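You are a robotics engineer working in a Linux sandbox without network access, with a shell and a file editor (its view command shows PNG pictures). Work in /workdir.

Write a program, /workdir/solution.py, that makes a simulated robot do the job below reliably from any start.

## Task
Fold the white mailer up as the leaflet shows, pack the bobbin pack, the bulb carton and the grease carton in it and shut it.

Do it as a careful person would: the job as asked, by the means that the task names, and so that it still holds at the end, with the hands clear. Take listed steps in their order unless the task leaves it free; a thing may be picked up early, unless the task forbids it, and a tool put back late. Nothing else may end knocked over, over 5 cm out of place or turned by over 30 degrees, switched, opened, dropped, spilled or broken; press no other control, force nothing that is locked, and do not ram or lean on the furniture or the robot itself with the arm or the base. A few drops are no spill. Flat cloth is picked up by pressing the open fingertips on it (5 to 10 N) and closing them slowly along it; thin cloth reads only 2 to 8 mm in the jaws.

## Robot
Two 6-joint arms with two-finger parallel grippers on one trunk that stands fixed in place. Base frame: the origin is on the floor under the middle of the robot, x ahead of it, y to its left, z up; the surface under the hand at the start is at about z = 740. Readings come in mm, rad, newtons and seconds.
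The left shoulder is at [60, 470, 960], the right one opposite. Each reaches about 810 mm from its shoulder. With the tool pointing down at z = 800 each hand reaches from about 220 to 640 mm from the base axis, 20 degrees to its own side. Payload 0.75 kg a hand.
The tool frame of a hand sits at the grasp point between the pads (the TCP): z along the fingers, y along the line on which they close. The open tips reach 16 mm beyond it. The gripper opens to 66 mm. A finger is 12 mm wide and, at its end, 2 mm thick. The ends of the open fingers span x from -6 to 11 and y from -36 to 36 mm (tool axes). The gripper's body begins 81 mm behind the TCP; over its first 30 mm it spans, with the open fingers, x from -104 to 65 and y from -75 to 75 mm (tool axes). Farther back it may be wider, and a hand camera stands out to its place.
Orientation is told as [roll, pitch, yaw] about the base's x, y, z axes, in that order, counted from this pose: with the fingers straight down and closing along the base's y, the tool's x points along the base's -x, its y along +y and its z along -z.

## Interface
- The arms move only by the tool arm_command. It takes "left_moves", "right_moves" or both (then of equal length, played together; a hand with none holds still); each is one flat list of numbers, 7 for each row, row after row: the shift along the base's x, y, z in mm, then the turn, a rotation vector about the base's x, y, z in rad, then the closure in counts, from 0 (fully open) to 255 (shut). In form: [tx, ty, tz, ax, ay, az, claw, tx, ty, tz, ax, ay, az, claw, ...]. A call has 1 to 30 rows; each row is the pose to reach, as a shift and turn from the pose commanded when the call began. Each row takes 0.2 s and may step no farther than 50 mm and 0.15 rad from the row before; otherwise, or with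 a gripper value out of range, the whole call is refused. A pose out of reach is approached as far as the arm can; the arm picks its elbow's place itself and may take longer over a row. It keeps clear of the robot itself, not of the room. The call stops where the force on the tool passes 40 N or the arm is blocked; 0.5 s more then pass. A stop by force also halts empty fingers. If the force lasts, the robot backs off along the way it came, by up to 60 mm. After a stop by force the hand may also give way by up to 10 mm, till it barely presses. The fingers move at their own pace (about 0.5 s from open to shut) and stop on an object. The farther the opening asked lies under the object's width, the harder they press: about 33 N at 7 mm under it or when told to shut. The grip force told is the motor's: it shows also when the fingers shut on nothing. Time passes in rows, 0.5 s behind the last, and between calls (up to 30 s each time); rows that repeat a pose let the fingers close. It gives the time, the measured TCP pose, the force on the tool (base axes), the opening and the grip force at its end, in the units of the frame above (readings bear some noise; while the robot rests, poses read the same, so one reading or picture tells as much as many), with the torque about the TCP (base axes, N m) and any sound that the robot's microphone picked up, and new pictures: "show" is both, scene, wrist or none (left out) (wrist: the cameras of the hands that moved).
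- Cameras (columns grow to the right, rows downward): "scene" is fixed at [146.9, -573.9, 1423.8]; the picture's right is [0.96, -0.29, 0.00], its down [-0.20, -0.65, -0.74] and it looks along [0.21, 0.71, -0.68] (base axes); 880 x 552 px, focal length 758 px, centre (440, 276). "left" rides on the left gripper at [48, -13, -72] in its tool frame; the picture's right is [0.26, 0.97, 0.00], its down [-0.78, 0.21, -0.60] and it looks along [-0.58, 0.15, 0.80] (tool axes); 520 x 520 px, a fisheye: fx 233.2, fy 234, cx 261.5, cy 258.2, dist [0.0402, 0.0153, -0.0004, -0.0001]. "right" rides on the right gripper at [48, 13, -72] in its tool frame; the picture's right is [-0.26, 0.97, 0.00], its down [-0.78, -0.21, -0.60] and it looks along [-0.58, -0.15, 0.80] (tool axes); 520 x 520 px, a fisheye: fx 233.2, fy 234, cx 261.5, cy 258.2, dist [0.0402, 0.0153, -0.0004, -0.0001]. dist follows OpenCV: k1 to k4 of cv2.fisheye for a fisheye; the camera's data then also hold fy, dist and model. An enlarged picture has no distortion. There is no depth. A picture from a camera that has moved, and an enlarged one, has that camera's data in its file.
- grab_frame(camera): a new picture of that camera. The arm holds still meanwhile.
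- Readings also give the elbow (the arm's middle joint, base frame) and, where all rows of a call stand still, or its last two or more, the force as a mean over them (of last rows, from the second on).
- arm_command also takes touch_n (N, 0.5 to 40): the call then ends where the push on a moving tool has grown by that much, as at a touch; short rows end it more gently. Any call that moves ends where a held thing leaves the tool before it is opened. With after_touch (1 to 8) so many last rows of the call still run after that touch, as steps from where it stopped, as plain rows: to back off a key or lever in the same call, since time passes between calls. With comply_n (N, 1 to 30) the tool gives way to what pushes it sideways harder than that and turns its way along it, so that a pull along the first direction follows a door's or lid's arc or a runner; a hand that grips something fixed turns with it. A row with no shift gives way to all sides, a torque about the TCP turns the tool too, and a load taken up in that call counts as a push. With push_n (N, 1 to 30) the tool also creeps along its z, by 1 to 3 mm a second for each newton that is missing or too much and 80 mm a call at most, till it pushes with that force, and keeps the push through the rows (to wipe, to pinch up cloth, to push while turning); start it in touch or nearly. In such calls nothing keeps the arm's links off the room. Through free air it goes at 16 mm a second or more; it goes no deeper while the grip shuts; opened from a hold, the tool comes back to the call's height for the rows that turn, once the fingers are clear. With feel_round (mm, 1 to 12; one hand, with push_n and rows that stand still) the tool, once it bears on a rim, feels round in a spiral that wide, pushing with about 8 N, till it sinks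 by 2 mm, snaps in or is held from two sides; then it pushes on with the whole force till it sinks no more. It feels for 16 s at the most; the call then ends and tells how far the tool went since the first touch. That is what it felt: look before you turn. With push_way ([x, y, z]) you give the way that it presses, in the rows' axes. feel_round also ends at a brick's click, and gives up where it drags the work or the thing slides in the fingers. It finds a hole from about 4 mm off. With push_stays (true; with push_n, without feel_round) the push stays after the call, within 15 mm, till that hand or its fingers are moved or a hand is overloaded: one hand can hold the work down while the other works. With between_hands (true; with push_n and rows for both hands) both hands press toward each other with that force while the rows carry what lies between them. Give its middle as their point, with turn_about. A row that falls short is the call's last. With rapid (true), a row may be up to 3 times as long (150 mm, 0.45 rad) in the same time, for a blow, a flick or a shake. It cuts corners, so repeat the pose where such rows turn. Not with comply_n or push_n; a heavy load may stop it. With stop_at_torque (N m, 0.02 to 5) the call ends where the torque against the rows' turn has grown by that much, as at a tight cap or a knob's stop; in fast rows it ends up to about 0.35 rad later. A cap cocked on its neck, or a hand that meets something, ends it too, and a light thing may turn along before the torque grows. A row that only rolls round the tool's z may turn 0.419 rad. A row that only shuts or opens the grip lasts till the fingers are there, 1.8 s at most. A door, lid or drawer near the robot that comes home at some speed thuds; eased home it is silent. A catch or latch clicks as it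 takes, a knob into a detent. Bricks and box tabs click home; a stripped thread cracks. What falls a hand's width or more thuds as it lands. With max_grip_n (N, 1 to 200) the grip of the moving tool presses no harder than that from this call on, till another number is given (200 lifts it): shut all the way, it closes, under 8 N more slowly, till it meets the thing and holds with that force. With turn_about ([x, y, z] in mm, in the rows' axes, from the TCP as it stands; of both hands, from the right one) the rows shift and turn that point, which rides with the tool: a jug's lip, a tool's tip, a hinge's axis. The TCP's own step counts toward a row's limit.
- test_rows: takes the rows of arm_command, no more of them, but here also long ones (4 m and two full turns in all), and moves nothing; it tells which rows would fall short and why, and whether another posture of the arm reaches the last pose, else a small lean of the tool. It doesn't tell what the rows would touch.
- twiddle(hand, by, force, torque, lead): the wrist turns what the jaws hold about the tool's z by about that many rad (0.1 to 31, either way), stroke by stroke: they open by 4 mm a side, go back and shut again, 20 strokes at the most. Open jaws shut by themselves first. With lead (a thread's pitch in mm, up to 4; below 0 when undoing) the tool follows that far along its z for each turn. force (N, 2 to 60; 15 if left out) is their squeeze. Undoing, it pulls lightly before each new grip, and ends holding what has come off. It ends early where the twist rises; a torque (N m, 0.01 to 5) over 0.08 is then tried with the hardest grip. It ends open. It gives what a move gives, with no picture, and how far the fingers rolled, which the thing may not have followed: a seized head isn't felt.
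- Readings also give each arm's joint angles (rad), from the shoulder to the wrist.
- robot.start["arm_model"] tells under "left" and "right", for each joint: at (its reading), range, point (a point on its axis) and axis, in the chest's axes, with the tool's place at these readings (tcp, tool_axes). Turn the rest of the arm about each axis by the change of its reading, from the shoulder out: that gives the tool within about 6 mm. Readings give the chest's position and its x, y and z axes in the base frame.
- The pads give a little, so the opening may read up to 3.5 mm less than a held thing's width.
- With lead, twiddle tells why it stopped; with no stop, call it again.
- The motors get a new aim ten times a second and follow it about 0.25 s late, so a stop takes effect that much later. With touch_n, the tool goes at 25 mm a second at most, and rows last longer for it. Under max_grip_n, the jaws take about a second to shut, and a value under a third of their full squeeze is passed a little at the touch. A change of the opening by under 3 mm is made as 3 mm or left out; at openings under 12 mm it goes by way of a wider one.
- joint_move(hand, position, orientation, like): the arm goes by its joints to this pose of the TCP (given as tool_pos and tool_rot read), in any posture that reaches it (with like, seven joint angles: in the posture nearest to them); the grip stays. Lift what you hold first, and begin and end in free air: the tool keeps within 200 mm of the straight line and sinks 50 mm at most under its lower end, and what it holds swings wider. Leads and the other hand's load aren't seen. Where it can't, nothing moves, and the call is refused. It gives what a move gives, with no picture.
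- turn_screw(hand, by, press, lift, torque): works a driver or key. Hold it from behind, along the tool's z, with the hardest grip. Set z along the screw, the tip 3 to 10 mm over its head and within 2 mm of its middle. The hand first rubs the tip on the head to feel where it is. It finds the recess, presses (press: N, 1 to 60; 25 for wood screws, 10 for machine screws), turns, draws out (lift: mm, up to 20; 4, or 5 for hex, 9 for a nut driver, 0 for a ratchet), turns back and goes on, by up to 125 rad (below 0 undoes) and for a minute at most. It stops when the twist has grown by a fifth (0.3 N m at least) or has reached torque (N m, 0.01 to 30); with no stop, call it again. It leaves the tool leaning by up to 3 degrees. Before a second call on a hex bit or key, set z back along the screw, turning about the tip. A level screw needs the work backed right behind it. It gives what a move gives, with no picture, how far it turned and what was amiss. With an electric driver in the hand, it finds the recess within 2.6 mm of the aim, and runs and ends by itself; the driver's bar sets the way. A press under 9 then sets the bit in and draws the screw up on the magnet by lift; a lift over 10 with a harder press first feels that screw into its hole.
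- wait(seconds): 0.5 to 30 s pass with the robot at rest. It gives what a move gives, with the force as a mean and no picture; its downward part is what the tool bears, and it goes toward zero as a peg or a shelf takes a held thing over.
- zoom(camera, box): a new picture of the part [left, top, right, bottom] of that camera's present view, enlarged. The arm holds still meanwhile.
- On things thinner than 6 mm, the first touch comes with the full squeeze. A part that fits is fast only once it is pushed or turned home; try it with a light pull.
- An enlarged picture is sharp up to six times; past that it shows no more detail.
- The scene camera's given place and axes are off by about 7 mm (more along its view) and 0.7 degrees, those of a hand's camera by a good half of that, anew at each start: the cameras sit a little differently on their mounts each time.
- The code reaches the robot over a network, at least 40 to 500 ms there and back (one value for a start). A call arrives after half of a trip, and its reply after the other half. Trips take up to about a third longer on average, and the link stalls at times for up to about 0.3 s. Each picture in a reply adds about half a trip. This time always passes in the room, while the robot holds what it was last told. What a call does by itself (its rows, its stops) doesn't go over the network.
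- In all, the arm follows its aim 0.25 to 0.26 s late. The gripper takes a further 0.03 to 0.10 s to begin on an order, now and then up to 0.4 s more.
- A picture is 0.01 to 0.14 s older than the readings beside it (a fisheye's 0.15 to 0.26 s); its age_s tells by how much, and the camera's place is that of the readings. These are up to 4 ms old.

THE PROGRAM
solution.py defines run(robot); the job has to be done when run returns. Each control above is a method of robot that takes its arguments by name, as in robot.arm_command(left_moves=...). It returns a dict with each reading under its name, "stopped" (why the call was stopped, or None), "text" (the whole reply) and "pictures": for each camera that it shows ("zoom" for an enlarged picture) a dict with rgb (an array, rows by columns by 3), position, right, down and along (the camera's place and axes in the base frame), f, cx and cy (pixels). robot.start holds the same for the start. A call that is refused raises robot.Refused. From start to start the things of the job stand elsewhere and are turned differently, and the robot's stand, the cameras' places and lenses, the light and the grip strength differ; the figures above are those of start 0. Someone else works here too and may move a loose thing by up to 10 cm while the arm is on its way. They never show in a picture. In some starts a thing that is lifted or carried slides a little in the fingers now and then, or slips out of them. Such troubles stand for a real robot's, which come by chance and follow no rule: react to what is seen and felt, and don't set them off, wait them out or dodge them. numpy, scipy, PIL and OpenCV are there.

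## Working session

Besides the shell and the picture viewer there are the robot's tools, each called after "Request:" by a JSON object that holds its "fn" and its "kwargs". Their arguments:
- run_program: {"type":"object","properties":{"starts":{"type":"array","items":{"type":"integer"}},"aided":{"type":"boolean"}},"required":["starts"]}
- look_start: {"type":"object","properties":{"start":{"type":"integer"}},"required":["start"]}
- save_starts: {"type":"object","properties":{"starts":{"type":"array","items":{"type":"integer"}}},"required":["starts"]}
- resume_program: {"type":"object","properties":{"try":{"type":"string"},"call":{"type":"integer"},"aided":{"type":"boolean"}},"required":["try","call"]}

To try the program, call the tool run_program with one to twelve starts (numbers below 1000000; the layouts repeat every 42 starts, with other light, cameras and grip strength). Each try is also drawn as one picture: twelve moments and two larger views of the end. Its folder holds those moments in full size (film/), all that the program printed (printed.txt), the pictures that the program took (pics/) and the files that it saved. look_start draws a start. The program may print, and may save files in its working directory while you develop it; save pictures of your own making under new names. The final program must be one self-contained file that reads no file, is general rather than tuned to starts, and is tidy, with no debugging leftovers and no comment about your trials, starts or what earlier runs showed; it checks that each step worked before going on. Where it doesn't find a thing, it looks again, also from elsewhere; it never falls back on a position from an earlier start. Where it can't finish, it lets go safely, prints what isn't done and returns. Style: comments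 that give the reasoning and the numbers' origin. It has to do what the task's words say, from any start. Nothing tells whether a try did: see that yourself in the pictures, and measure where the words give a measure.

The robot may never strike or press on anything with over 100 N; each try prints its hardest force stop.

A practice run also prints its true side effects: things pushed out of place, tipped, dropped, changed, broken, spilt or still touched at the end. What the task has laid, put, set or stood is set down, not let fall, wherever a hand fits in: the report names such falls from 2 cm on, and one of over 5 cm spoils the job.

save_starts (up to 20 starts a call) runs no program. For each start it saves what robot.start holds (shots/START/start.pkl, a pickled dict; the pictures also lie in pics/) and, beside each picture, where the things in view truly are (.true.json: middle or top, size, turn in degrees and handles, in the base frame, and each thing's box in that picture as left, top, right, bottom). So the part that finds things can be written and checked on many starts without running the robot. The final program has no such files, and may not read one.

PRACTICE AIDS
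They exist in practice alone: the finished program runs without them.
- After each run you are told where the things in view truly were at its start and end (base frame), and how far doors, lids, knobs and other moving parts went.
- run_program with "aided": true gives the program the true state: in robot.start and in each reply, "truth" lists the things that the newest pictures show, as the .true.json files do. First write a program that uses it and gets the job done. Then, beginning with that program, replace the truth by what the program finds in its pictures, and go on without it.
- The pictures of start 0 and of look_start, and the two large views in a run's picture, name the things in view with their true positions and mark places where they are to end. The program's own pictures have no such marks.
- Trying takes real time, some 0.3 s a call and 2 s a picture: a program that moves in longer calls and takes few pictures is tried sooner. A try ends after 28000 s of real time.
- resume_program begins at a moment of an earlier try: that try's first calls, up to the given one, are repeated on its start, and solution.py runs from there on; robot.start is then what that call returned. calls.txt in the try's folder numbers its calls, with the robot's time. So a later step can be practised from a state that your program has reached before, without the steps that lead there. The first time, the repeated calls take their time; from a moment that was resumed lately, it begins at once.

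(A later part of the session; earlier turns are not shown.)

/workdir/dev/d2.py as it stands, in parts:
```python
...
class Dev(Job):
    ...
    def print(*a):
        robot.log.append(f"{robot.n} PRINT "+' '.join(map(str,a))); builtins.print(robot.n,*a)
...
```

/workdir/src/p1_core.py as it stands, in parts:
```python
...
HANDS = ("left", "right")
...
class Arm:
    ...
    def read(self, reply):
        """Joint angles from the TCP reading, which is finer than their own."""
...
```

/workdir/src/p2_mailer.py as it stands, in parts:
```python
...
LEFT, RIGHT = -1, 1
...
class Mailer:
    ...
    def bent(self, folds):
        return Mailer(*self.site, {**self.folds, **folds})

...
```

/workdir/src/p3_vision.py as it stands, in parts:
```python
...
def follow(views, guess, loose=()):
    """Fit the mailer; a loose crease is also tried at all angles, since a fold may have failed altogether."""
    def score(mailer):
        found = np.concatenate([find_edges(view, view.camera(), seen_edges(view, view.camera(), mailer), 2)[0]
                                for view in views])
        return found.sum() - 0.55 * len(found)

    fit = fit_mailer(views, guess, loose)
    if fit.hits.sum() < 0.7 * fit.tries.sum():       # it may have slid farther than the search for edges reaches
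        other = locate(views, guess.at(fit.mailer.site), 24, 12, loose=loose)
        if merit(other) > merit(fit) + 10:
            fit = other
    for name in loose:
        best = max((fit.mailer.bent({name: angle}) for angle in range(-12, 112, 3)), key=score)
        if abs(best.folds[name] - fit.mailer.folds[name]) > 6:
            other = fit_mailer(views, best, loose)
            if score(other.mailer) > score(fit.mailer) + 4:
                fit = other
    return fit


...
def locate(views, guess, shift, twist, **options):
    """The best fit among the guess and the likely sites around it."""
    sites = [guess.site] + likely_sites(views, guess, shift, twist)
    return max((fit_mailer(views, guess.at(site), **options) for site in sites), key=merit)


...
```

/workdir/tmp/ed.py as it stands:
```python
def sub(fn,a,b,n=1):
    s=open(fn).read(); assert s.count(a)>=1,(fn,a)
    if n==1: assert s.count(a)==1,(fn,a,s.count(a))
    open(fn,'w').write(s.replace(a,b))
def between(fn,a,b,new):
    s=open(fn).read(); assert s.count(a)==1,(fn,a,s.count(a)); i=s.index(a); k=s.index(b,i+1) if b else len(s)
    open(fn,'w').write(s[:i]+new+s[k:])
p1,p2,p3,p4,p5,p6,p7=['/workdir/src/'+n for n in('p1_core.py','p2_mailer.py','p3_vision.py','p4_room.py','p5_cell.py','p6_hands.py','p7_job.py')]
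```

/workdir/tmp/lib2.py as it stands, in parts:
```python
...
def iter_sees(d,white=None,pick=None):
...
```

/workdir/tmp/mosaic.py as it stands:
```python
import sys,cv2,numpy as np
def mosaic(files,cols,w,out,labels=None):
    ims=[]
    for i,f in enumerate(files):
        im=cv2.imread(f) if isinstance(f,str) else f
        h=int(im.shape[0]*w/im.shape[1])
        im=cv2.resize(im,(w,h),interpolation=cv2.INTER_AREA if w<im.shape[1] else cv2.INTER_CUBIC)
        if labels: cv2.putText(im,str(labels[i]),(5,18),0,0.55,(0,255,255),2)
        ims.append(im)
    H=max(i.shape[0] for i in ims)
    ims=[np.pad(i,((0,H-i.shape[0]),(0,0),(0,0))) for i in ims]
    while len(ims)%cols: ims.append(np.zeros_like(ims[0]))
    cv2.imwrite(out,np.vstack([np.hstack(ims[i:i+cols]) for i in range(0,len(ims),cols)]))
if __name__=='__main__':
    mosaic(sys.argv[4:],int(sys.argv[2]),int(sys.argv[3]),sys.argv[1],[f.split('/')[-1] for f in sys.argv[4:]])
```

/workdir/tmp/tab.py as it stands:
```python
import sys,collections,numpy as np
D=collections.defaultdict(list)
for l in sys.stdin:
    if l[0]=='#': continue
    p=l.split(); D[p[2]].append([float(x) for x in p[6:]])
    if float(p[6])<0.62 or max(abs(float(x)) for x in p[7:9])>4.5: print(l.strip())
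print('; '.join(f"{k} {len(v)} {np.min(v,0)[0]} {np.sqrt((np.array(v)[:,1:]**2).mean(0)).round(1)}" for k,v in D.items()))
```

```bash
cd /workdir/tmp; cat > e1.py <<'E'
exec(open('/workdir/tmp/ed.py').read())
sub(p3,'''    for name in loose:
        best = max(''','''    for name in (name for name, spread in dict(loose).items() if spread > 4):
        best = max(''')
E
python3 e1.py; cat > t30.py <<'E'
from lib2 import *
for r in sys.argv[1:]:
  W=None
  if r<'094':
    ws={h:[] for h in HANDS}
    for e in iter_sees(r,pick=lambda e:e['n']<240):
      for v in e['V']: ws[v.arm.name].append(v.white)
    W={h:np.median(ws[h],axis=0) for h in HANDS}
  for e in iter_sees(r,W,lambda e:e['tag']!='review' and (not os.environ.get('TAG') or e['tag'] in os.environ['TAG'].split(','))):
    k=e['k']; G=e['G']; T=e['T'].folds; rigid={}
    if os.environ.get('R'):
      L=[s for s in (LEFT,RIGHT) if T['outer',s]>85 and T['top',s]>76]
      for s in L: rigid.update({(p,s):a for p,a in (('outer',89.5),('top',T['top',s]),('inner',T['inner',s]),('front ear',89.5),('back ear',89.5))})
      if len(L)==2: rigid.update(front=89,back=90)
      G=G.bent(rigid)
      if len(L)==2 and T['lid']<5: G=G.bent({'lid':0,'flap':0,**{('wing',s):0 for s in L if T['wing',s]<10}})
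    loose={**dict.fromkeys(rigid,.1),**dict(k.get('loose',()))}
    f=locate(e['V'],G,k['search'],k['search']/2) if k.get('search') else follow(e['V'],G,loose)
    err=(f.mailer.site-e['T'].site); err[:2]=(np.r_[err[:2],0]@G.rot)[:2]; h,t=f.hits.sum(),f.tries.sum()
    print(e['run'][-7:],e['n'],e['tag'],''.join(v.arm.name[0] for v in e['V']),int(h),int(t),round(h/max(t,1),2),*err.round(1),flush=True)
E
export OMP_NUM_THREADS=1 OPENBLAS_NUM_THREADS=1 TAG=pack,grab,take_flap,fold_wing,prefold,tuck,shut; RS="094_start3 094_start10 094_start31 094_start36 094_start38 093_start0 093_start7"; (timeout 500 python3 t30.py $RS > v1.txt &  R=1 timeout 500 python3 t30.py $RS > v2.txt; wait); python3 tab.py < v1.txt; echo; python3 tab.py < v2.txt
```

```text
_start3 601 pack r 66 96 0.69 7.6 -1.5 0.1
start10 557 take_flap lr 196 371 0.53 1.1 1.1 0.4
_start0 502 take_flap l 109 145 0.75 6.6 1.6 0.5
_start0 536 fold_wing l 189 233 0.81 4.7 -1.2 -1.1
_start7 453 pack r 80 101 0.79 6.0 1.6 0.7
_start7 485 take_flap l 108 143 0.76 6.0 0.6 -0.4
grab 22 0.73 [1.6 1.3 0.7]; pack 22 0.69 [2.4 1.1 0.7]; take_flap 22 0.53 [2.5 1.1 0.5]; fold_wing 28 0.71 [1.7 1.3 0.7]; prefold 7 0.81 [1.5 1.1 0.5]; tuck 14 0.65 [1.8 2.3 0.7]; shut 9 0.75 [2.  1.6 0.3]

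_start3 704 tuck lr 210 266 0.79 -2.0 4.6 -1.1
start10 542 grab r 60 90 0.67 5.8 0.4 0.5
start10 646 tuck r 25 42 0.6 -4.9 -0.2 0.7
_start0 469 pack r 65 106 0.61 7.9 2.2 1.2
_start0 502 take_flap l 110 139 0.79 7.1 1.4 1.1
_start0 536 fold_wing l 178 217 0.82 4.9 -0.4 -1.1
_start7 472 grab r 56 93 0.6 3.0 1.1 -0.5
_start7 485 take_flap l 99 144 0.69 5.7 0.9 0.9
grab 22 0.6 [2.2 0.8 0.9]; pack 22 0.61 [1.9 1.  0.6]; take_flap 22 0.69 [2.5 1.1 0.6]; fold_wing 28 0.77 [1.9 1.5 0.6]; prefold 7 0.79 [1.4 1.6 0.6]; tuck 14 0.6 [2.3 2.4 0.7]; shut 9 0.75 [2.7 1.1 0.4]
```

```bash
cd /workdir && ls && wc -l src/* && cat c.sh && cat src/p7_job.py
```

```text
b.sh
c.sh
dev
lf.sh
lg.sh
pics
runs
shots
solution.py
src
start0
tmp
   369 src/p1_core.py
   123 src/p2_mailer.py
   264 src/p3_vision.py
   150 src/p4_room.py
   244 src/p5_cell.py
   386 src/p6_hands.py
   612 src/p7_job.py
    17 src/p8_run.py
  2165 total
#!/bin/bash
cd /workdir; cat src/p[0-9]_*.py "$@" > solution.py; python3 -c "import ast;ast.parse(open('solution.py').read())"; date +%T


# ---------------------------------------------------------------- the job

EARS_SITE = vec(383, 107, -90)
WALL_SITES = {RIGHT: vec(371, 109, -90), LEFT: vec(385, 60, -85)}
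PACKING_SITES = [vec(362, 58, -56), vec(345, 75, -45), vec(385, 45, -70), vec(360, 20, -90), vec(380, 120, -90)]
ASIDE_SITES = [vec(385, 200, -90), vec(345, 10, -90), vec(345, 280, -90)]
LID_SITE = vec(380, 15, -86)
HANDOVER_SITE = vec(375, 105, -90)

STEADY = leaning(5, 31, 185)
FRONT_STROKE = [(35, -101, 10, -90, 9, 0, 30), (35, -87, 8, -90, 9, 0, 30), (35, -76, 21, -90, 9, 0, 30),
                (35, -64, 32, -90, 9, 0, 30), (35, -52, 39, -101, 10, 0, 30), (35, -40, 44, -110, 12, 0, 30),
                (35, -27, 44, -116, 13, 0, 30), (35, -17, 40, -121, 15, 0, 30), (35, -9, 34, -125, 17, 0, 30),
                (35, -3, 24, -125, 17, 0, 30)]
EAR_STROKES = {
    ("back ear", LEFT): [(114, 86, 10, 0, 40, -24, 0), (116, 73, 10, 0, 40, -24, 0), (117, 49, 14, -15, 40, -39, 0),
                         (103, 29, 18, -15, 40, -39, 0), (83, 21, 20, -15, 50, -63, 0), (68, 23, 20, -15, 50, -63, 0),
                         (54, 31, 19, -25, 50, -73, 0)],
    ("front ear", LEFT): [(114, -82, 11, -20, 40, -129, 0), (114, -68, 11, -20, 40, -129, 0),
                          (112, -43, 13, -20, 40, -129, 0), (101, -28, 15, -20, 40, -129, 0),
                          (85, -21, 17, -15, 40, -124, 0), (70, -22, 17, -15, 40, -124, 0),
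                          (55, -30, 17, -15, 40, -124, 0)],
    ("back ear", RIGHT): [(119, 84, 11, 13, 38, -20, 0), (121, 67, 12, 13, 38, -20, 0), (120, 46, 14, 6, 38, -16, 0),
                          (106, 26, 19, -1, 40, -12, 0), (86, 19, 21, -7, 44, -16, 0), (66, 22, 21, -11, 50, -24, 0),
                          (52, 30, 19, -14, 54, -30, 0)],
    ("front ear", RIGHT): [(106, -62, 13, -60, 8, 30, 46), (106, -46, 13, -60, 8, 30, 30), (100, -30, 16, -45, 8, 45, 30),
                           (85, -19, 18, -30, 9, 60, 30), (68, -18, 19, -15, 10, 75, 30), (54, -23, 19, 0, 12, 88, 30),
                           (39, -31, 19, 20, 16, 92, 30)],
}
WALL_STROKE = [(208, -15, 32, 6, 46, 0, 0), (175, -15, 38, 6, 46, 0, 0), (152, -15, 52, 7, 42, 10, 0),
               (135, -18, 64, 6, 33, 35, 0), (135, -29, 62, 0, 22, 70, 58), (110, -20, 62, -11, 15, 90, 58),
               (94, -20, 53, -23, 15, 90, 58), (66, -20, 48, -40, 15, 90, 45), (67, -20, 39, -51, 14, 90, 42),
               (69, -20, 25, -70, 12, 90, 35), (72, -20, 12, -90, 11, 90, 30)]
SLOTS = {"bobbin pack": (-1, 0), "bulb carton": (43, -12), "grease carton": (-43, 12)}
OPEN_BOX = {name: 90 for name in HINGES if name not in ("lid", "flap", ("wing", LEFT), ("wing", RIGHT))}
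WING_RISE, WING_SPAN = 38, 43.4
LID_HINGE, LID_LENGTH = vec(0, 54, 54.5), 104.5
FIRM, SLIM = (-22, 22, 45), (46, 32, 68)


BACK_LIFT = [(36, -69, 70, 52, 37, 242), (55, -69, 67, 55, 30, 246), (75, -69, 60, 54, 24, 249),
             (90, -69, 54, 49, 23, 250), (130, -69, 38, 38, 33, 251)]
BACK_PRESS = [(45, -65, 45, 52, 42, 238), (62, -65, 50, 47, 33, 240), (75, -50, 54, 38, 25, 255), (85, 0, 55, 30, 20, 260),
              (95, 25, 54, 30, 24, 255), (110, 25, 53, 24, 40, 250), (125, 20, 52, 20, 50, 250), (160, 5, 46, 18, 72, 265)]


def wing_finger(radius, angle, up=0, spread=66, gap=0):
    """The outer of two fingers `spread` apart on a circle round the flat lid's left wing crease."""
    rot = leaning(180, 9, -90)
    return vec(-72.3 - radius * cos(angle), 165, radius * sin(angle) + up) - across(rot, -X) * spread / 2, rot, gap


def back_push(table, angle, force=0):
    """Shut fingertips behind the back wall; the hand slants so that lid, wings and table stay clear of it."""
    angles, *columns = zip(*table)
    x, radius, slant, rise, roll = (np.interp(angle, angles, column) for column in columns)
    tip = vec(x, 54, CARD / 2) + radius * spoke(angle) + 4 * spoke(angle - 90)
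    return tip, pointing(sin(slant) * X - cos(slant) * spoke(rise), X) @ about(Z, roll), 0, force * spoke(angle + 100)


def crest(side, grip, gap=0, lid=0, flap=0, push=0):
    """The pinch on the tuck flap, from one side, with lid and flap folded so far."""
    x, radius, lean = grip
    crease, folded = LID_HINGE + LID_LENGTH * spoke(90 + lid), about(X, lid + flap)
    return crease + folded @ (side * x, 0, radius), folded @ pointing(-vec(side * sin(lean), 0, cos(lean)), Z), gap, -push * Z


def slot_goal(box, carton, up):
    """The held carton so far above its place in the box; at the side walls the hand tilts away from them."""
    x, tilt = SLOTS[carton.name]
    height = CARD + max(7, carton.size[2] / 2 - 1) + abs(sin(tilt)) * carton.size[0] / 2 + 1
    return box.goal(vec(x + 0.008 * tilt * up, 4, height + up), about(Y, tilt) @ leaning(-90, PACKING_LEAN, 90), 0)


def wing_hold(side, wing, back, gap=0):
    """The pinch on a wing of the raised lid, with wing and back wall folded so far."""
    out, tipped = vec(side * cos(wing), -sin(wing), 0), about(X, back - 90)
    tip = vec(side * 72.3, 0, 112) + 16 * out
    return 54 * Y + tipped @ tip, tipped @ pointing(-out * cos(WING_RISE) - Z * sin(WING_RISE), Z), gap


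def wing_push(side, angle, force=0):
    """One finger behind an upright lid's wing; the gap narrows so that the other finger misses the lid."""
    azimuth = np.interp(angle, (0, 120), (28, 0))
    rot = pointing(-vec(side * cos(azimuth) * cos(25), sin(azimuth) * cos(25), sin(25)), Z)
    normal = vec(side * sin(angle), cos(angle), 0)
    tip = vec(side * 72.3, 54, 107) + np.interp(angle, (0, 70), (30, 33)) * vec(side * cos(angle), -sin(angle), 0) + 1.5 * normal
    gap = min(46, 55.5 - tip[1] + np.interp(angle, (100, 135), (12, 0))) if angle > 60 else 46
    return tip + gap / 2 * across(rot, Y), rot, gap, -force * np.interp(angle, (-10, 10, 110, 140), (0, 1, 1, 0)) * normal


def straddle(lid, flap, force=0):
    """One finger on the lid and one on the flap, astride their crease."""
    crease = LID_HINGE - 12 * X + LID_LENGTH * spoke(90 + lid)
    on_lid = crease - 18 * spoke(90 + lid) + 1.5 * spoke(lid)
    on_flap = crease + 27 * spoke(90 + lid + flap) + 1.5 * spoke(lid + flap)
    rot = pointing(np.cross(unit(on_lid - on_flap), X) - np.tan(np.radians(10)) * X, X)
    return (on_lid + on_flap) / 2, rot, np.linalg.norm(on_lid - on_flap), force * spoke(lid + flap + 180)


def backstop(y, force=0):
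    return vec(-12, y, 42), leaning(146, 61, 235), 0, -force * Y


def lid_press(lid, gap=46, lean=-12, force=0):
    """The back finger on the lid, 20 mm from the flap's crease."""
    rot = pointing(-vec(0.18, -np.tan(np.radians(lean)), 1), X)
    tip = LID_HINGE - 10 * X + (LID_LENGTH - 20) * spoke(90 + lid) + 1.5 * spoke(lid)
    return tip - gap / 2 * across(rot, Y), rot, gap, -force * Z


class Job(Hands):
    """The leaflet's steps."""

    def __init__(self, robot):
        super().__init__(robot)
        self.locked = []

    def lay_out(self):
        """Choose where each fold is made, clear the cartons from there and bring the blank to the first place."""
        self.back_site = vec(max(315, self.table.front + 45), 120, -86)
        self.front_site = vec(max(398, self.table.front + 120), 118, -93)
        self.wing_site = vec(self.back_site[0], 115, -88)
        while self.table.before_leaflet(self.box.at(self.wing_site).outline()).min() < 16:
            self.wing_site[0] -= 2
        self.box = self.box.at(self.box.site - (0, 0, 360 * np.round((self.box.site[2] + 90) / 360)))

        def handy(carton):
            return self.packer(carton, Mailer(*PACKING_SITES[0], OPEN_BOX))[0] > 2

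        for _ in range(10):
            free = self.free_ground()
            crowding = [name for room, name in sorted((free(c.cloud()).min(), n) for n, c in self.cartons.items()) if room < -6]
            plans = chain((self.plan_shift(name, free, handy, self.box) for name in crowding),
                          (self.plan_haul(name, self.box) for name in crowding))
            plan = next(filter(None, plans), None)
            if not plan:
                break
            plan()
        self.centre_blank()
        self.box = Mailer(*self.box.site)
        self.sittings.append((self.box, []))
        self.portray()

    def centre_blank(self):
        self.withdraw("right")
        self.drag("left", [((x, 0), leaning(0, 0, camera)) for x in (-110, 110, -168, 168) for camera in (0, 180, 25, -25, 155, 205)],
                  self.wing_site)

    def free_ground(self):
        """A function: how far points lie from the ground that the blank and the hands will sweep."""
        sites = [*self.route(self.wing_site), *np.linspace(self.wing_site, self.front_site, 5)]
        swept = cKDTree(np.vstack([self.box.at(site).cloud()[::2] for site in sites]))
        near, far = self.wing_site[0], self.front_site[0]

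        def free(points):
            beyond = np.maximum(near - points[..., 0], points[..., 0] - far)
            edge = 110 - np.interp(beyond, (65, 85, 115, 135), (212, 165, 165, 132))
            beside = np.maximum(edge - points[..., 1], points[..., 0] - far - 215)
            return np.minimum(swept.query(points, distance_upper_bound=100)[0] - 14, beside)
        return free

    def steady(self, force, spot=(126, 0), favour=None):
        return self.hold("right", spot, STEADY, force, favour)

    def slide(self, site):
        self.drag("right", [((124, 0), STEADY)], site)

    def nip_wing(self):
        """Raise the left wing by the friction of a fingertip that bears on its cut edge."""
        arm = self.arms["left"]

        def height():
            return (self.at("left") + across(self.axes("left"), -X) * arm.width / 2)[2]

        outside = WING_SPAN + 6
        self.go("left", wing_finger(outside, 0, 14, 66, 66))
        self.settle("left", wing_finger(outside, 0, 9, 66, 66))
        heights = []
        for up in range(0, -19, -3):          # down till the table stops the finger
            self.go("left", wing_finger(outside, 0, up, 66, 66), pace=3, touching=True)
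            heights.append(height())
            if len(heights) > 2 and heights[-3] - heights[-1] < 1.2:
                break
        for _ in range(2):
            self.go("left", *[wing_finger(outside, 0, up)] * 2, touching=True, max_grip_n=4.5)
        radius = WING_SPAN + 2
        self.go("left", wing_finger(radius, 0, up), pace=1.2, touching=True)
        while height() < heights[-1] + 4 and up < 16:
            up, radius = up + 1.5, max(radius - 0.8, WING_SPAN - 5)
            self.go("left", wing_finger(radius, 0, up), touching=True)
        angles = np.linspace(np.degrees(up / WING_SPAN) + 5, 50, 8)
        self.go("left", *[wing_finger(WING_SPAN - 5, angle) for angle in angles], pace=3, touching=True)
        self.go("left", *[wing_finger(WING_SPAN - 5, 50, 0, 66, 66)] * 2, wing_finger(WING_SPAN + 8, 25, 0, 50, 50),
                wing_finger(WING_SPAN + 8, 5, 0, 40, 40), max_grip_n=200)
        self.expect({("wing", LEFT): 28})
        self.see(*HANDS, loose={("wing", LEFT): 20})

    def take_wing(self):
        """Pin the lid, get a finger under its left wing, stand the wing up and pinch it."""
        self.fly("left", wing_finger(WING_SPAN + 6, 0, 60, 66, 66))
        self.see("left")
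        (spot, held, _), = self.choose("right", [[posed((50, 120, 12, a, 32, a + 180, 66))] for a in (0, -12, -25)], enough=8)
        self.hold("right", spot[:2], held, 22)
        self.see(*HANDS)
        for _ in range(3):
            if self.box.folds["wing", LEFT] < 12:
                self.nip_wing()
        self.require(("wing", LEFT), 12)
        self.go("left", wing_finger(WING_SPAN + 8, 5, 0, 40, 40))
        self.go("left", *[wing_finger(42, angle, -down, 40, 40) for angle, down in
                          ((25, 13), (35, 13), (45, 13), (60, 14), (75, 17), (90, 22))], pace=6, touching=True)
        self.go("left", *[self.wing_pinch(0, gap) for gap in (20, 0, 0)], pace=6, touching=True)
        self.expect({("wing", LEFT): 90})

    @staticmethod
    def wing_pinch(back, gap=0):
        rise = np.interp(back, (0, 45, 80, 100), (90, 125, 135, 138))
        tip = vec(-72.3, 54, CARD / 2) + 114 * spoke(back) + 16.5 * spoke(back + 90)
        return tip, pointing(-spoke(rise), spoke(rise + 90)), gap

    def start_back_wall(self):
        """Swing lid and back wall up by the wing, far enough for fingers to get behind the wall."""
        if self.box.folds["back"] > 28:
            return
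        self.centre_blank()
        self.take_wing()
        self.unhold("right", 14)
        goal, = self.choose("right", [[posed((45, y, 14, a, 32, 180, 0))] for y, a in ((-15, -20), (-10, -10), (-5, 0))])
        self.fly("right", goal)
        pressed = raised(goal, -11)
        self.go("right", pressed, (*pressed, -22 * Z), pace=4, touching=True)
        self.go("left", *[self.wing_pinch(angle) for angle in np.linspace(0, 96, 16)], pace=12, touching=True, max_grip_n=18)
        self.robot.wait(seconds=15)
        opened = self.wing_pinch(96, 40)
        self.go("left", opened, opened, backed(opened, 40), max_grip_n=200)
        self.expect({"back": 41, ("wing", LEFT): 52})
        self.unhold("right", 20)
        self.fly("left", posed((190, 20, 150, 0, 20, -90, 66), LEFT))
        self.see(*HANDS, loose={"back": 15, "lid": 8, ("wing", LEFT): 15})
        self.require("back", 28)

    def nip_front_wall(self):
        """One finger pins the bottom, the other bears on the wall's cut edge; the hand then rolls over the first."""
        middle, force = vec(24, -78, 0), 22
        self.fly("left", (middle + 60 * Z, leaning(0, 0, 0), 66))
        self.see(*HANDS)
        rot = self.hold("left", middle[:2], about(-X, -2.6) @ leaning(0, 0, 0), force, favour=Y)
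        outer = across(rot, -Y)
        pin = middle + 1.5 * Z - 33 * outer

        def rolled(angle, gap, push):
            return pin + about(-X, angle) @ outer * 30.5, about(-X, angle) @ rot, gap, -push * Z

        self.go("left", *[rolled(0, 0, force)] * 4, touching=True, max_grip_n=8)
        self.go("left", *[rolled(angle, 0, force) for angle in np.linspace(4, 42, 11)], pace=3, touching=True)
        self.go("left", rolled(42, 0, 8), *[rolled(42, 66, 8)] * 3, rolled(42, 66, 0), touching=True, max_grip_n=200)
        tip, leant, _, _ = rolled(42, 66, 0)
        self.go("left", (tip + (0, -6, 8), leant, 66), (middle + (0, -12, 45), rot, 66), pace=12)
        self.expect({"front": 22})
        self.see(*HANDS, loose={"front": 15})

    def front_wall(self):
        self.slide(self.front_site)
        self.fly("right", (vec(190, 0, 70), STEADY, 66))
        for _ in range(4):
< truncated lines 293-347 >
...("back ear", LEFT): -10, ("back ear", RIGHT): -10})
        self.fly("left", raised(posed(EAR_STROKES["back ear", LEFT][0], LEFT), 70))
        self.see(*HANDS, loose={"back": 12, "front": 8, ("back ear", LEFT): 10, ("back ear", RIGHT): 10})
        self.unhold("right", 20)
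        self.require("back", 76)

    def ear(self, name):
        side = name[1]
        hand, stroke = hand_of(side), [posed(row, side) for row in EAR_STROKES[name]]
        self.fly(hand, backed(stroke[0], 60))
        self.see(*HANDS)
        self.go(hand, backed(stroke[0], 60), stroke[0])
        self.go(hand, *stroke[1:], pace=6, touching=True)
        self.robot.wait(seconds=8)
        self.go(hand, *stroke[-2:2:-1], backed(stroke[3], 60), pace=10)
        self.expect({name: 80})
        self.see(*HANDS, loose={name: 15})
        self.require(name, 62)

    def ears(self, side):
        if side == LEFT:
            self.withdraw("left")
            self.slide(EARS_SITE)
            self.steady(26)
        else:
            self.slide(EARS_SITE)
            self.hold("left", (-125, 0), leaning(175, 28, -5), 25)
        for name in (("back ear", side), ("front ear", side)):
            if self.box.folds[name] < 62:
                self.ear(name)
        self.unhold(hand_of(-side))

    def square_lid(self, side):
        """Set the wing flat and the back wall upright: a leaning wall tilts its ear up into the side wall's way."""
        hand = hand_of(side)
        wing, back = min(self.box.folds["wing", side], 26), self.box.folds["back"] + self.box.folds["lid"] / 2
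        self.bear(self.handle(push=12))
        opened = wing_hold(side, wing, back, 56)
        self.fly(hand, backed(opened, 60))
        self.go(hand, opened, *[wing_hold(side, wing, back)] * 3, pace=12, touching=True, max_grip_n=200)
        if wing > 3:
            self.go(hand, *[wing_hold(side, angle, 90) for angle in np.linspace(wing, -16, 5)], pace=10, touching=True)
            self.robot.wait(seconds=4)
        opened = wing_hold(side, 0, 93, 40)
        self.go(hand, *[wing_hold(side, 0, 93)] * 3, pace=6, touching=True)
        self.go(hand, opened, opened, backed(opened, 60), pace=12)
        self.expect({"back": 89, ("wing", side): 0})
        self.see(hand, loose={("wing", side): 10, "back": 5})
        self.bear(self.handle())

    def roll_wall(self, side):
        hand, other = hand_of(side), hand_of(-side)
        stroke = [posed(row, side) for row in WALL_STROKE]
        self.carry(WALL_SITES[side], 8)
        self.fly(hand, posed((235, -15, 90, *WALL_STROKE[0][3:]), side))
        self.see(hand)
        self.bear(self.handle(up=12, roll=12))
        self.go(hand, posed((225, -15, 60, *WALL_STROKE[0][3:]), side), stroke[0])
        self.go(hand, stroke[1], pace=5, touching=True)
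        self.rig.move(**{hand: [self.box.goal(*stroke[2])] * 2,
                         other: [self.box.goal(*self.handle(up=2)), self.box.goal(*self.handle(push=12))]},
                      pace=5, touching=True)
        self.go(hand, *stroke[3:6], pace=6, touching=True)
        self.go(hand, *stroke[6:], pace=6, touching=True)
        self.expect({("outer", side): 90, ("top", side): 88, ("inner", side): 92})

    def lock_wall(self, side):
        hand, arm, clicks = hand_of(side), self.arms[hand_of(side)], self.rig.clicks
        for height in (12, 16, 19, 22, 25):
            pinch = posed((80, -20, height, -90, 11, 90, 0), side)
            self.go(hand, *[pinch] * 4, touching=True, max_grip_n=15)
            if arm.width < 11:
                break
        tip, rot = self.at(hand), pinch[1]
        for force, grip in ((5, 15), (15, 15), (25, 15), (31, 15), (18, 8)):
            if self.rig.clicks == clicks and self.at(hand)[2] > tip[2] - 2.5:
                self.go(hand, *[(tip, rot, 0, -force * Z)] * 4, touching=True, max_grip_n=grip)
        self.go(hand, (tip, rot, 0), touching=True)
        self.go(hand, (tip, rot, 30), (tip, rot, 30), backed((tip, rot, 30), 60), pace=10, max_grip_n=200)
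        top = posed((78, -18, 57, 0, 0, 50, 0), side)
        self.go(hand, raised(top, 25), raised(top, 9))
        self.settle(hand, raised(top, 9), within=1.5)
        self.go(hand, (*top, -25 * Z), touching=True)
        self.go(hand, top, raised(top, 35))
        if self.rig.clicks == clicks:
            self.expect({("outer", side): 50, ("top", side): 37, ("inner", side): 68})
            raise Unfinished("the side wall's tabs have not clicked")
        self.locked.append(side)

    def side_wall(self, side):
        if side in self.locked:
            return
        self.withdraw(hand_of(side))
        self.grab(-side)
        self.square_lid(side)
        self.roll_wall(side)
        self.lock_wall(side)
        if side == LEFT:
            self.withdraw("left")
            self.carry(PACKING_SITES[0])
        self.let_go()

    def move_box(self, site):
        """Carry the box by its front wall; where neither hand can go the whole way, each takes a part."""
        rooms = {side: self.gauge(hand_of(side), ["mailer", "partner"]) for side in (RIGHT, LEFT)}

        def ease(side, end):
            goals = [self.box.at(at).goal(*posed(HANDLE, side)) for at in np.linspace(self.box.site, end, 4)]
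            return min(10, self.ease(hand_of(side), goals, rooms[side]))

        for end in [site] if max(ease(side, site) for side in rooms) > 3 else [HANDOVER_SITE, site]:
            if np.abs((self.box.site - end) / (8, 10, 3)).max() > 1:
                side = max(rooms, key=lambda side: ease(side, end))
                self.withdraw(hand_of(-side))
                self.grab(side)
                self.carry(end, 3)
                self.let_go()

    def packer(self, carton, box):
        """The room, hand and grasp with which a carton is best taken to its slot in a box."""
        options = []
        for hand in HANDS[::-1]:
            room = self.gauge(hand, [carton.name, "partner"], mailer=box)
            reach = self.ease(hand, [slot_goal(box, carton, up) for up in (0, 80)], lambda q, gap: 99)
            options += [(min(3, reach, self.grasp_ease(hand, carton, grasp, room)), hand, grasp)
                        for grasp in ((PACKING_LEAN, 1, 1), (PACKING_LEAN, -1, 1))]
        return max(options, key=lambda option: option[0])

    def make_way(self, name):
        """Move the box, or else the carton, so that a hand can take the one to the other."""
        others = cKDTree(np.vstack([carton.cloud() for carton in self.cartons.values()]))

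        def passable(site):
            way = np.vstack([self.low_outline(self.box.at(between)) for between in np.linspace(self.box.site, site, 6)[1:]])
            return self.table.margin(self.low_outline(self.box.at(site))).min() > 0 and others.query(way)[0].min() > 8

        for site in filter(passable, PACKING_SITES):
            if self.packer(self.cartons[name], self.box.at(site))[0] > 1:
                return self.move_box(site)
        packing = self.box.at(PACKING_SITES[0])
        for site in [self.box.site, *filter(passable, ASIDE_SITES)]:
            box = self.box.at(site)
            near = cKDTree(np.vstack([packing.cloud(), box.cloud()])[:, :2])
            reach = np.linalg.norm(vec(*self.cartons[name][1:3]) - HANDY_SPOT)

            def free(points):
                nearer = max(reach, 150) - np.linalg.norm(points[..., :2] - HANDY_SPOT, axis=-1)
                return np.minimum(near.query(points[..., :2])[0] - 45, nearer)

            plan = (self.plan_shift(name, free, lambda there: self.packer(there, packing)[0] > 2, box)
                    or self.plan_haul(name, box))
            if plan:
                self.move_box(site)
                return plan()
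        raise Unfinished(f"the {name} lies where no hand can take it")

    def pack(self, name):
        for _ in range(10):
            if (np.abs(self.box.local(self.cartons[name].world(Z / 2))[:2]) < (70, 46)).all():
                del self.cartons[name]
                return
            ease, hand, grasp = self.packer(self.cartons[name], self.box)
            if ease < -1:
                self.make_way(name)
                continue
            self.give_way(hand)
            self.travel(hand, slot_goal(self.box, self.cartons[name], 80)._replace(gap=66))
            self.see(hand)
            if self.pick(hand, name, grasp):
                self.put(*(slot_goal(self.box, self.cartons[name], up) for up in (70, 0)))
                self.find_cartons([name], [self.rig.look(hand)])
        raise Unfinished(f"the {name} is not packed")

    def take_flap(self, side, grip):
        """Pinch the tuck flap as it stands, set it and the lid upright, and press the box down by it."""
        hand, folds = hand_of(side), self.box.folds
        self.fly(hand, backed(crest(side, grip, 36, folds["lid"], folds["flap"]), 60))
        self.see(*HANDS)
        folds = self.box.folds
        lid, flap = folds["lid"] + 1.4 * (folds["back"] - 90), folds["flap"]      # the back wall swings the flap farther
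        opened = crest(side, grip, 36, lid, flap)
        self.go(hand, backed(opened, 45), opened, pace=10, max_grip_n=200)
        self.settle(hand, opened)
        self.go(hand, *[crest(side, grip, 0, lid, flap)] * 4, crest(side, grip, push=6), pace=8, touching=True)
        if not 1 < self.arms[hand].width < 6:
            raise Unfinished("the tuck flap is not between the fingers")
        self.expect({"lid": 0, "flap": 0})

    def leave_flap(self, side, grip, lid=0, flap=0):
        hand, opened = hand_of(side), crest(side, grip, 30, lid, flap)
        self.go(hand, crest(side, grip, 0, lid, flap), touching=True)
        self.go(hand, opened, opened, backed(opened, 100), pace=12)

    def fold_wing(self, side):
        self.move_box(LID_SITE)
        hand, start, aside = hand_of(side), wing_push(side, -35), vec(side, 0, 0.3)
        self.fly(hand, (start[0] + 80 * aside, *start[1:3]))
        self.take_flap(-side, FIRM)
        self.go(hand, (start[0] + 50 * aside, *start[1:3]), start)
        self.see(hand)
        self.sweep({hand: [wing_push(side, angle, 4) for angle in np.linspace(-20, 146, 18)]})
        self.robot.wait(seconds=15)
        end = wing_push(side, 72)
        self.go(hand, *[wing_push(side, angle) for angle in np.linspace(146, 72, 7)], (end[0] + 100 * aside, *end[1:3]), pace=10)
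        self.expect({("wing", side): 87})
        self.see(hand, loose={("wing", side): 12})
        self.leave_flap(-side, FIRM)
        self.require(("wing", side), 76)

    def prefold(self):
        if self.box.folds["lid"] < 12:
            self.move_box(LID_SITE)
        self.fly("left", (vec(-190, 90, 110), backstop(0)[1], 0))
        self.take_flap(RIGHT, SLIM)
        self.go("right", *[crest(RIGHT, SLIM, 0, 10 * t, 102 * t, 5) for t in np.linspace(0, 1, 11)], pace=6, touching=True)
        self.robot.wait(seconds=15)
        self.sweep({"right": [crest(RIGHT, SLIM, 0, 10 + 38 * t, 102 - 44 * t, 3) for t in np.linspace(0, 1, 9)]})
        self.robot.wait(seconds=10)
        self.go("right", *[crest(RIGHT, SLIM, 0, 48 - 20 * t, 58) for t in np.linspace(0, 1, 5)], pace=6, touching=True)
        self.leave_flap(RIGHT, SLIM, 28, 58)
        self.expect({"lid": 28, "flap": 58})
        self.see(*HANDS, loose={"lid": 10, "flap": 12})
        self.require("lid", 15)
        self.require("flap", 48)

    def tuck(self):
        lid, flap = self.box.folds["lid"], self.box.folds["flap"]
        self.fly("left", (vec(-98, 87, 63), *backstop(0)[1:3]))
        self.go("left", backstop(67))
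        self.settle("left", backstop(67))
        self.go("left", backstop(54), pace=3, touching=True)
        self.see(*HANDS)
        behind = self.at("left")[1]
        first = straddle(58, flap + 3)

        def lowering(angle):
            return first[0] + LID_LENGTH * (spoke(90 + angle) - spoke(148)), *first[1:3]

        self.fly("right", (lowering(lid)[0] + (20, 0, 36), *first[1:3]))
        self.go("right", raised(lowering(lid), 12))
        self.see("right")
        self.sweep({"right": [lowering(angle) for angle in np.linspace(lid, 58, 6)]})
        marks = [(58, flap + 3), (57, 75), (57, 95), (57, 112), (58, 113), (65, 111), (73, 105)]
        path = [(*at, np.interp(at[1], (50, 110), (0, 5))) for a, b in zip(marks, marks[1:]) for at in np.linspace(a, b, 4)[1:]]
        self.sweep({"right": [straddle(*at) for at in path], "left": [backstop(behind, at[2]) for at in path]}, pace=5)
        self.rig.move(left=self.box.goal(*backstop(behind)), right=self.box.goal(*lid_press(73, 36, 25)), pace=4, touching=True)
        self.go("left", backstop(behind + 5), (vec(-68, 75, 54), *backstop(0)[1:3]))
        self.go("right", lid_press(74, 46, 5), lid_press(75), pace=4, touching=True)

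    def shut(self):
        if self.box.folds["flap"] < 48:
            self.prefold()
        if self.box.folds["lid"] < 62 or self.box.folds["flap"] < 80:
            self.tuck()
        else:
            self.fly("right", raised(lid_press(self.box.folds["lid"]), 30))
            self.see("right")
        for angle, force in ((80, 2), (85, 2), (90, 2), (91, 5), (91, 10), (91, 15)):
            self.go("right", lid_press(angle, force=force), pace=4, touching=True)
            short = self.at("right")[2] - lid_press(90)[0][2]
            if self.at("right")[2] - lid_press(angle)[0][2] > 12:
                break
        else:
            self.robot.wait(seconds=20)
        lid = 90 - np.degrees(max(short, 0) / (LID_LENGTH - 20))
        self.go("right", lid_press(lid), raised(lid_press(lid), 50), pace=6)
        self.expect({"lid": lid, "flap": 180 - lid})
        self.see(*HANDS, loose={"lid": 8, "flap": 8})
        self.require("lid", 86)
        if lid < 86:
            raise Unfinished("the lid does not go down")

    def steps(self):
        """What is to be done, in order: its name, the method with its arguments, and the creases that it bends."""
        yield "finding the things", (self.survey,), []
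        yield "laying the blank out", (self.lay_out,), []
        yield "starting the back wall", (self.start_back_wall,), [("wing", LEFT), "back"]
        yield "the front wall", (self.front_wall,), ["front"]
        yield "lifting the back wall", (self.lift_back_wall,), ["back"]
        yield "the back wall", (self.press_back_wall,), ["back"]
        for side in (LEFT, RIGHT):
            yield f"the {hand_of(side)} ears", (self.ears, side), [("back ear", side), ("front ear", side)]
        for side in (RIGHT, LEFT):
            yield f"the {hand_of(side)} side wall", (self.side_wall, side), [(part, side) for part in ("outer", "top", "inner")]
        for name in SLOTS:
            yield f"packing the {name}", (self.pack, name), []
        for side in (RIGHT, LEFT):
            yield f"the lid's {hand_of(side)} wing", (self.fold_wing, side), [("wing", side)]
        yield "creasing the tuck flap", (self.prefold,), ["lid", "flap"]
        yield "shutting the lid", (self.shut,), ["lid", "flap"]
```

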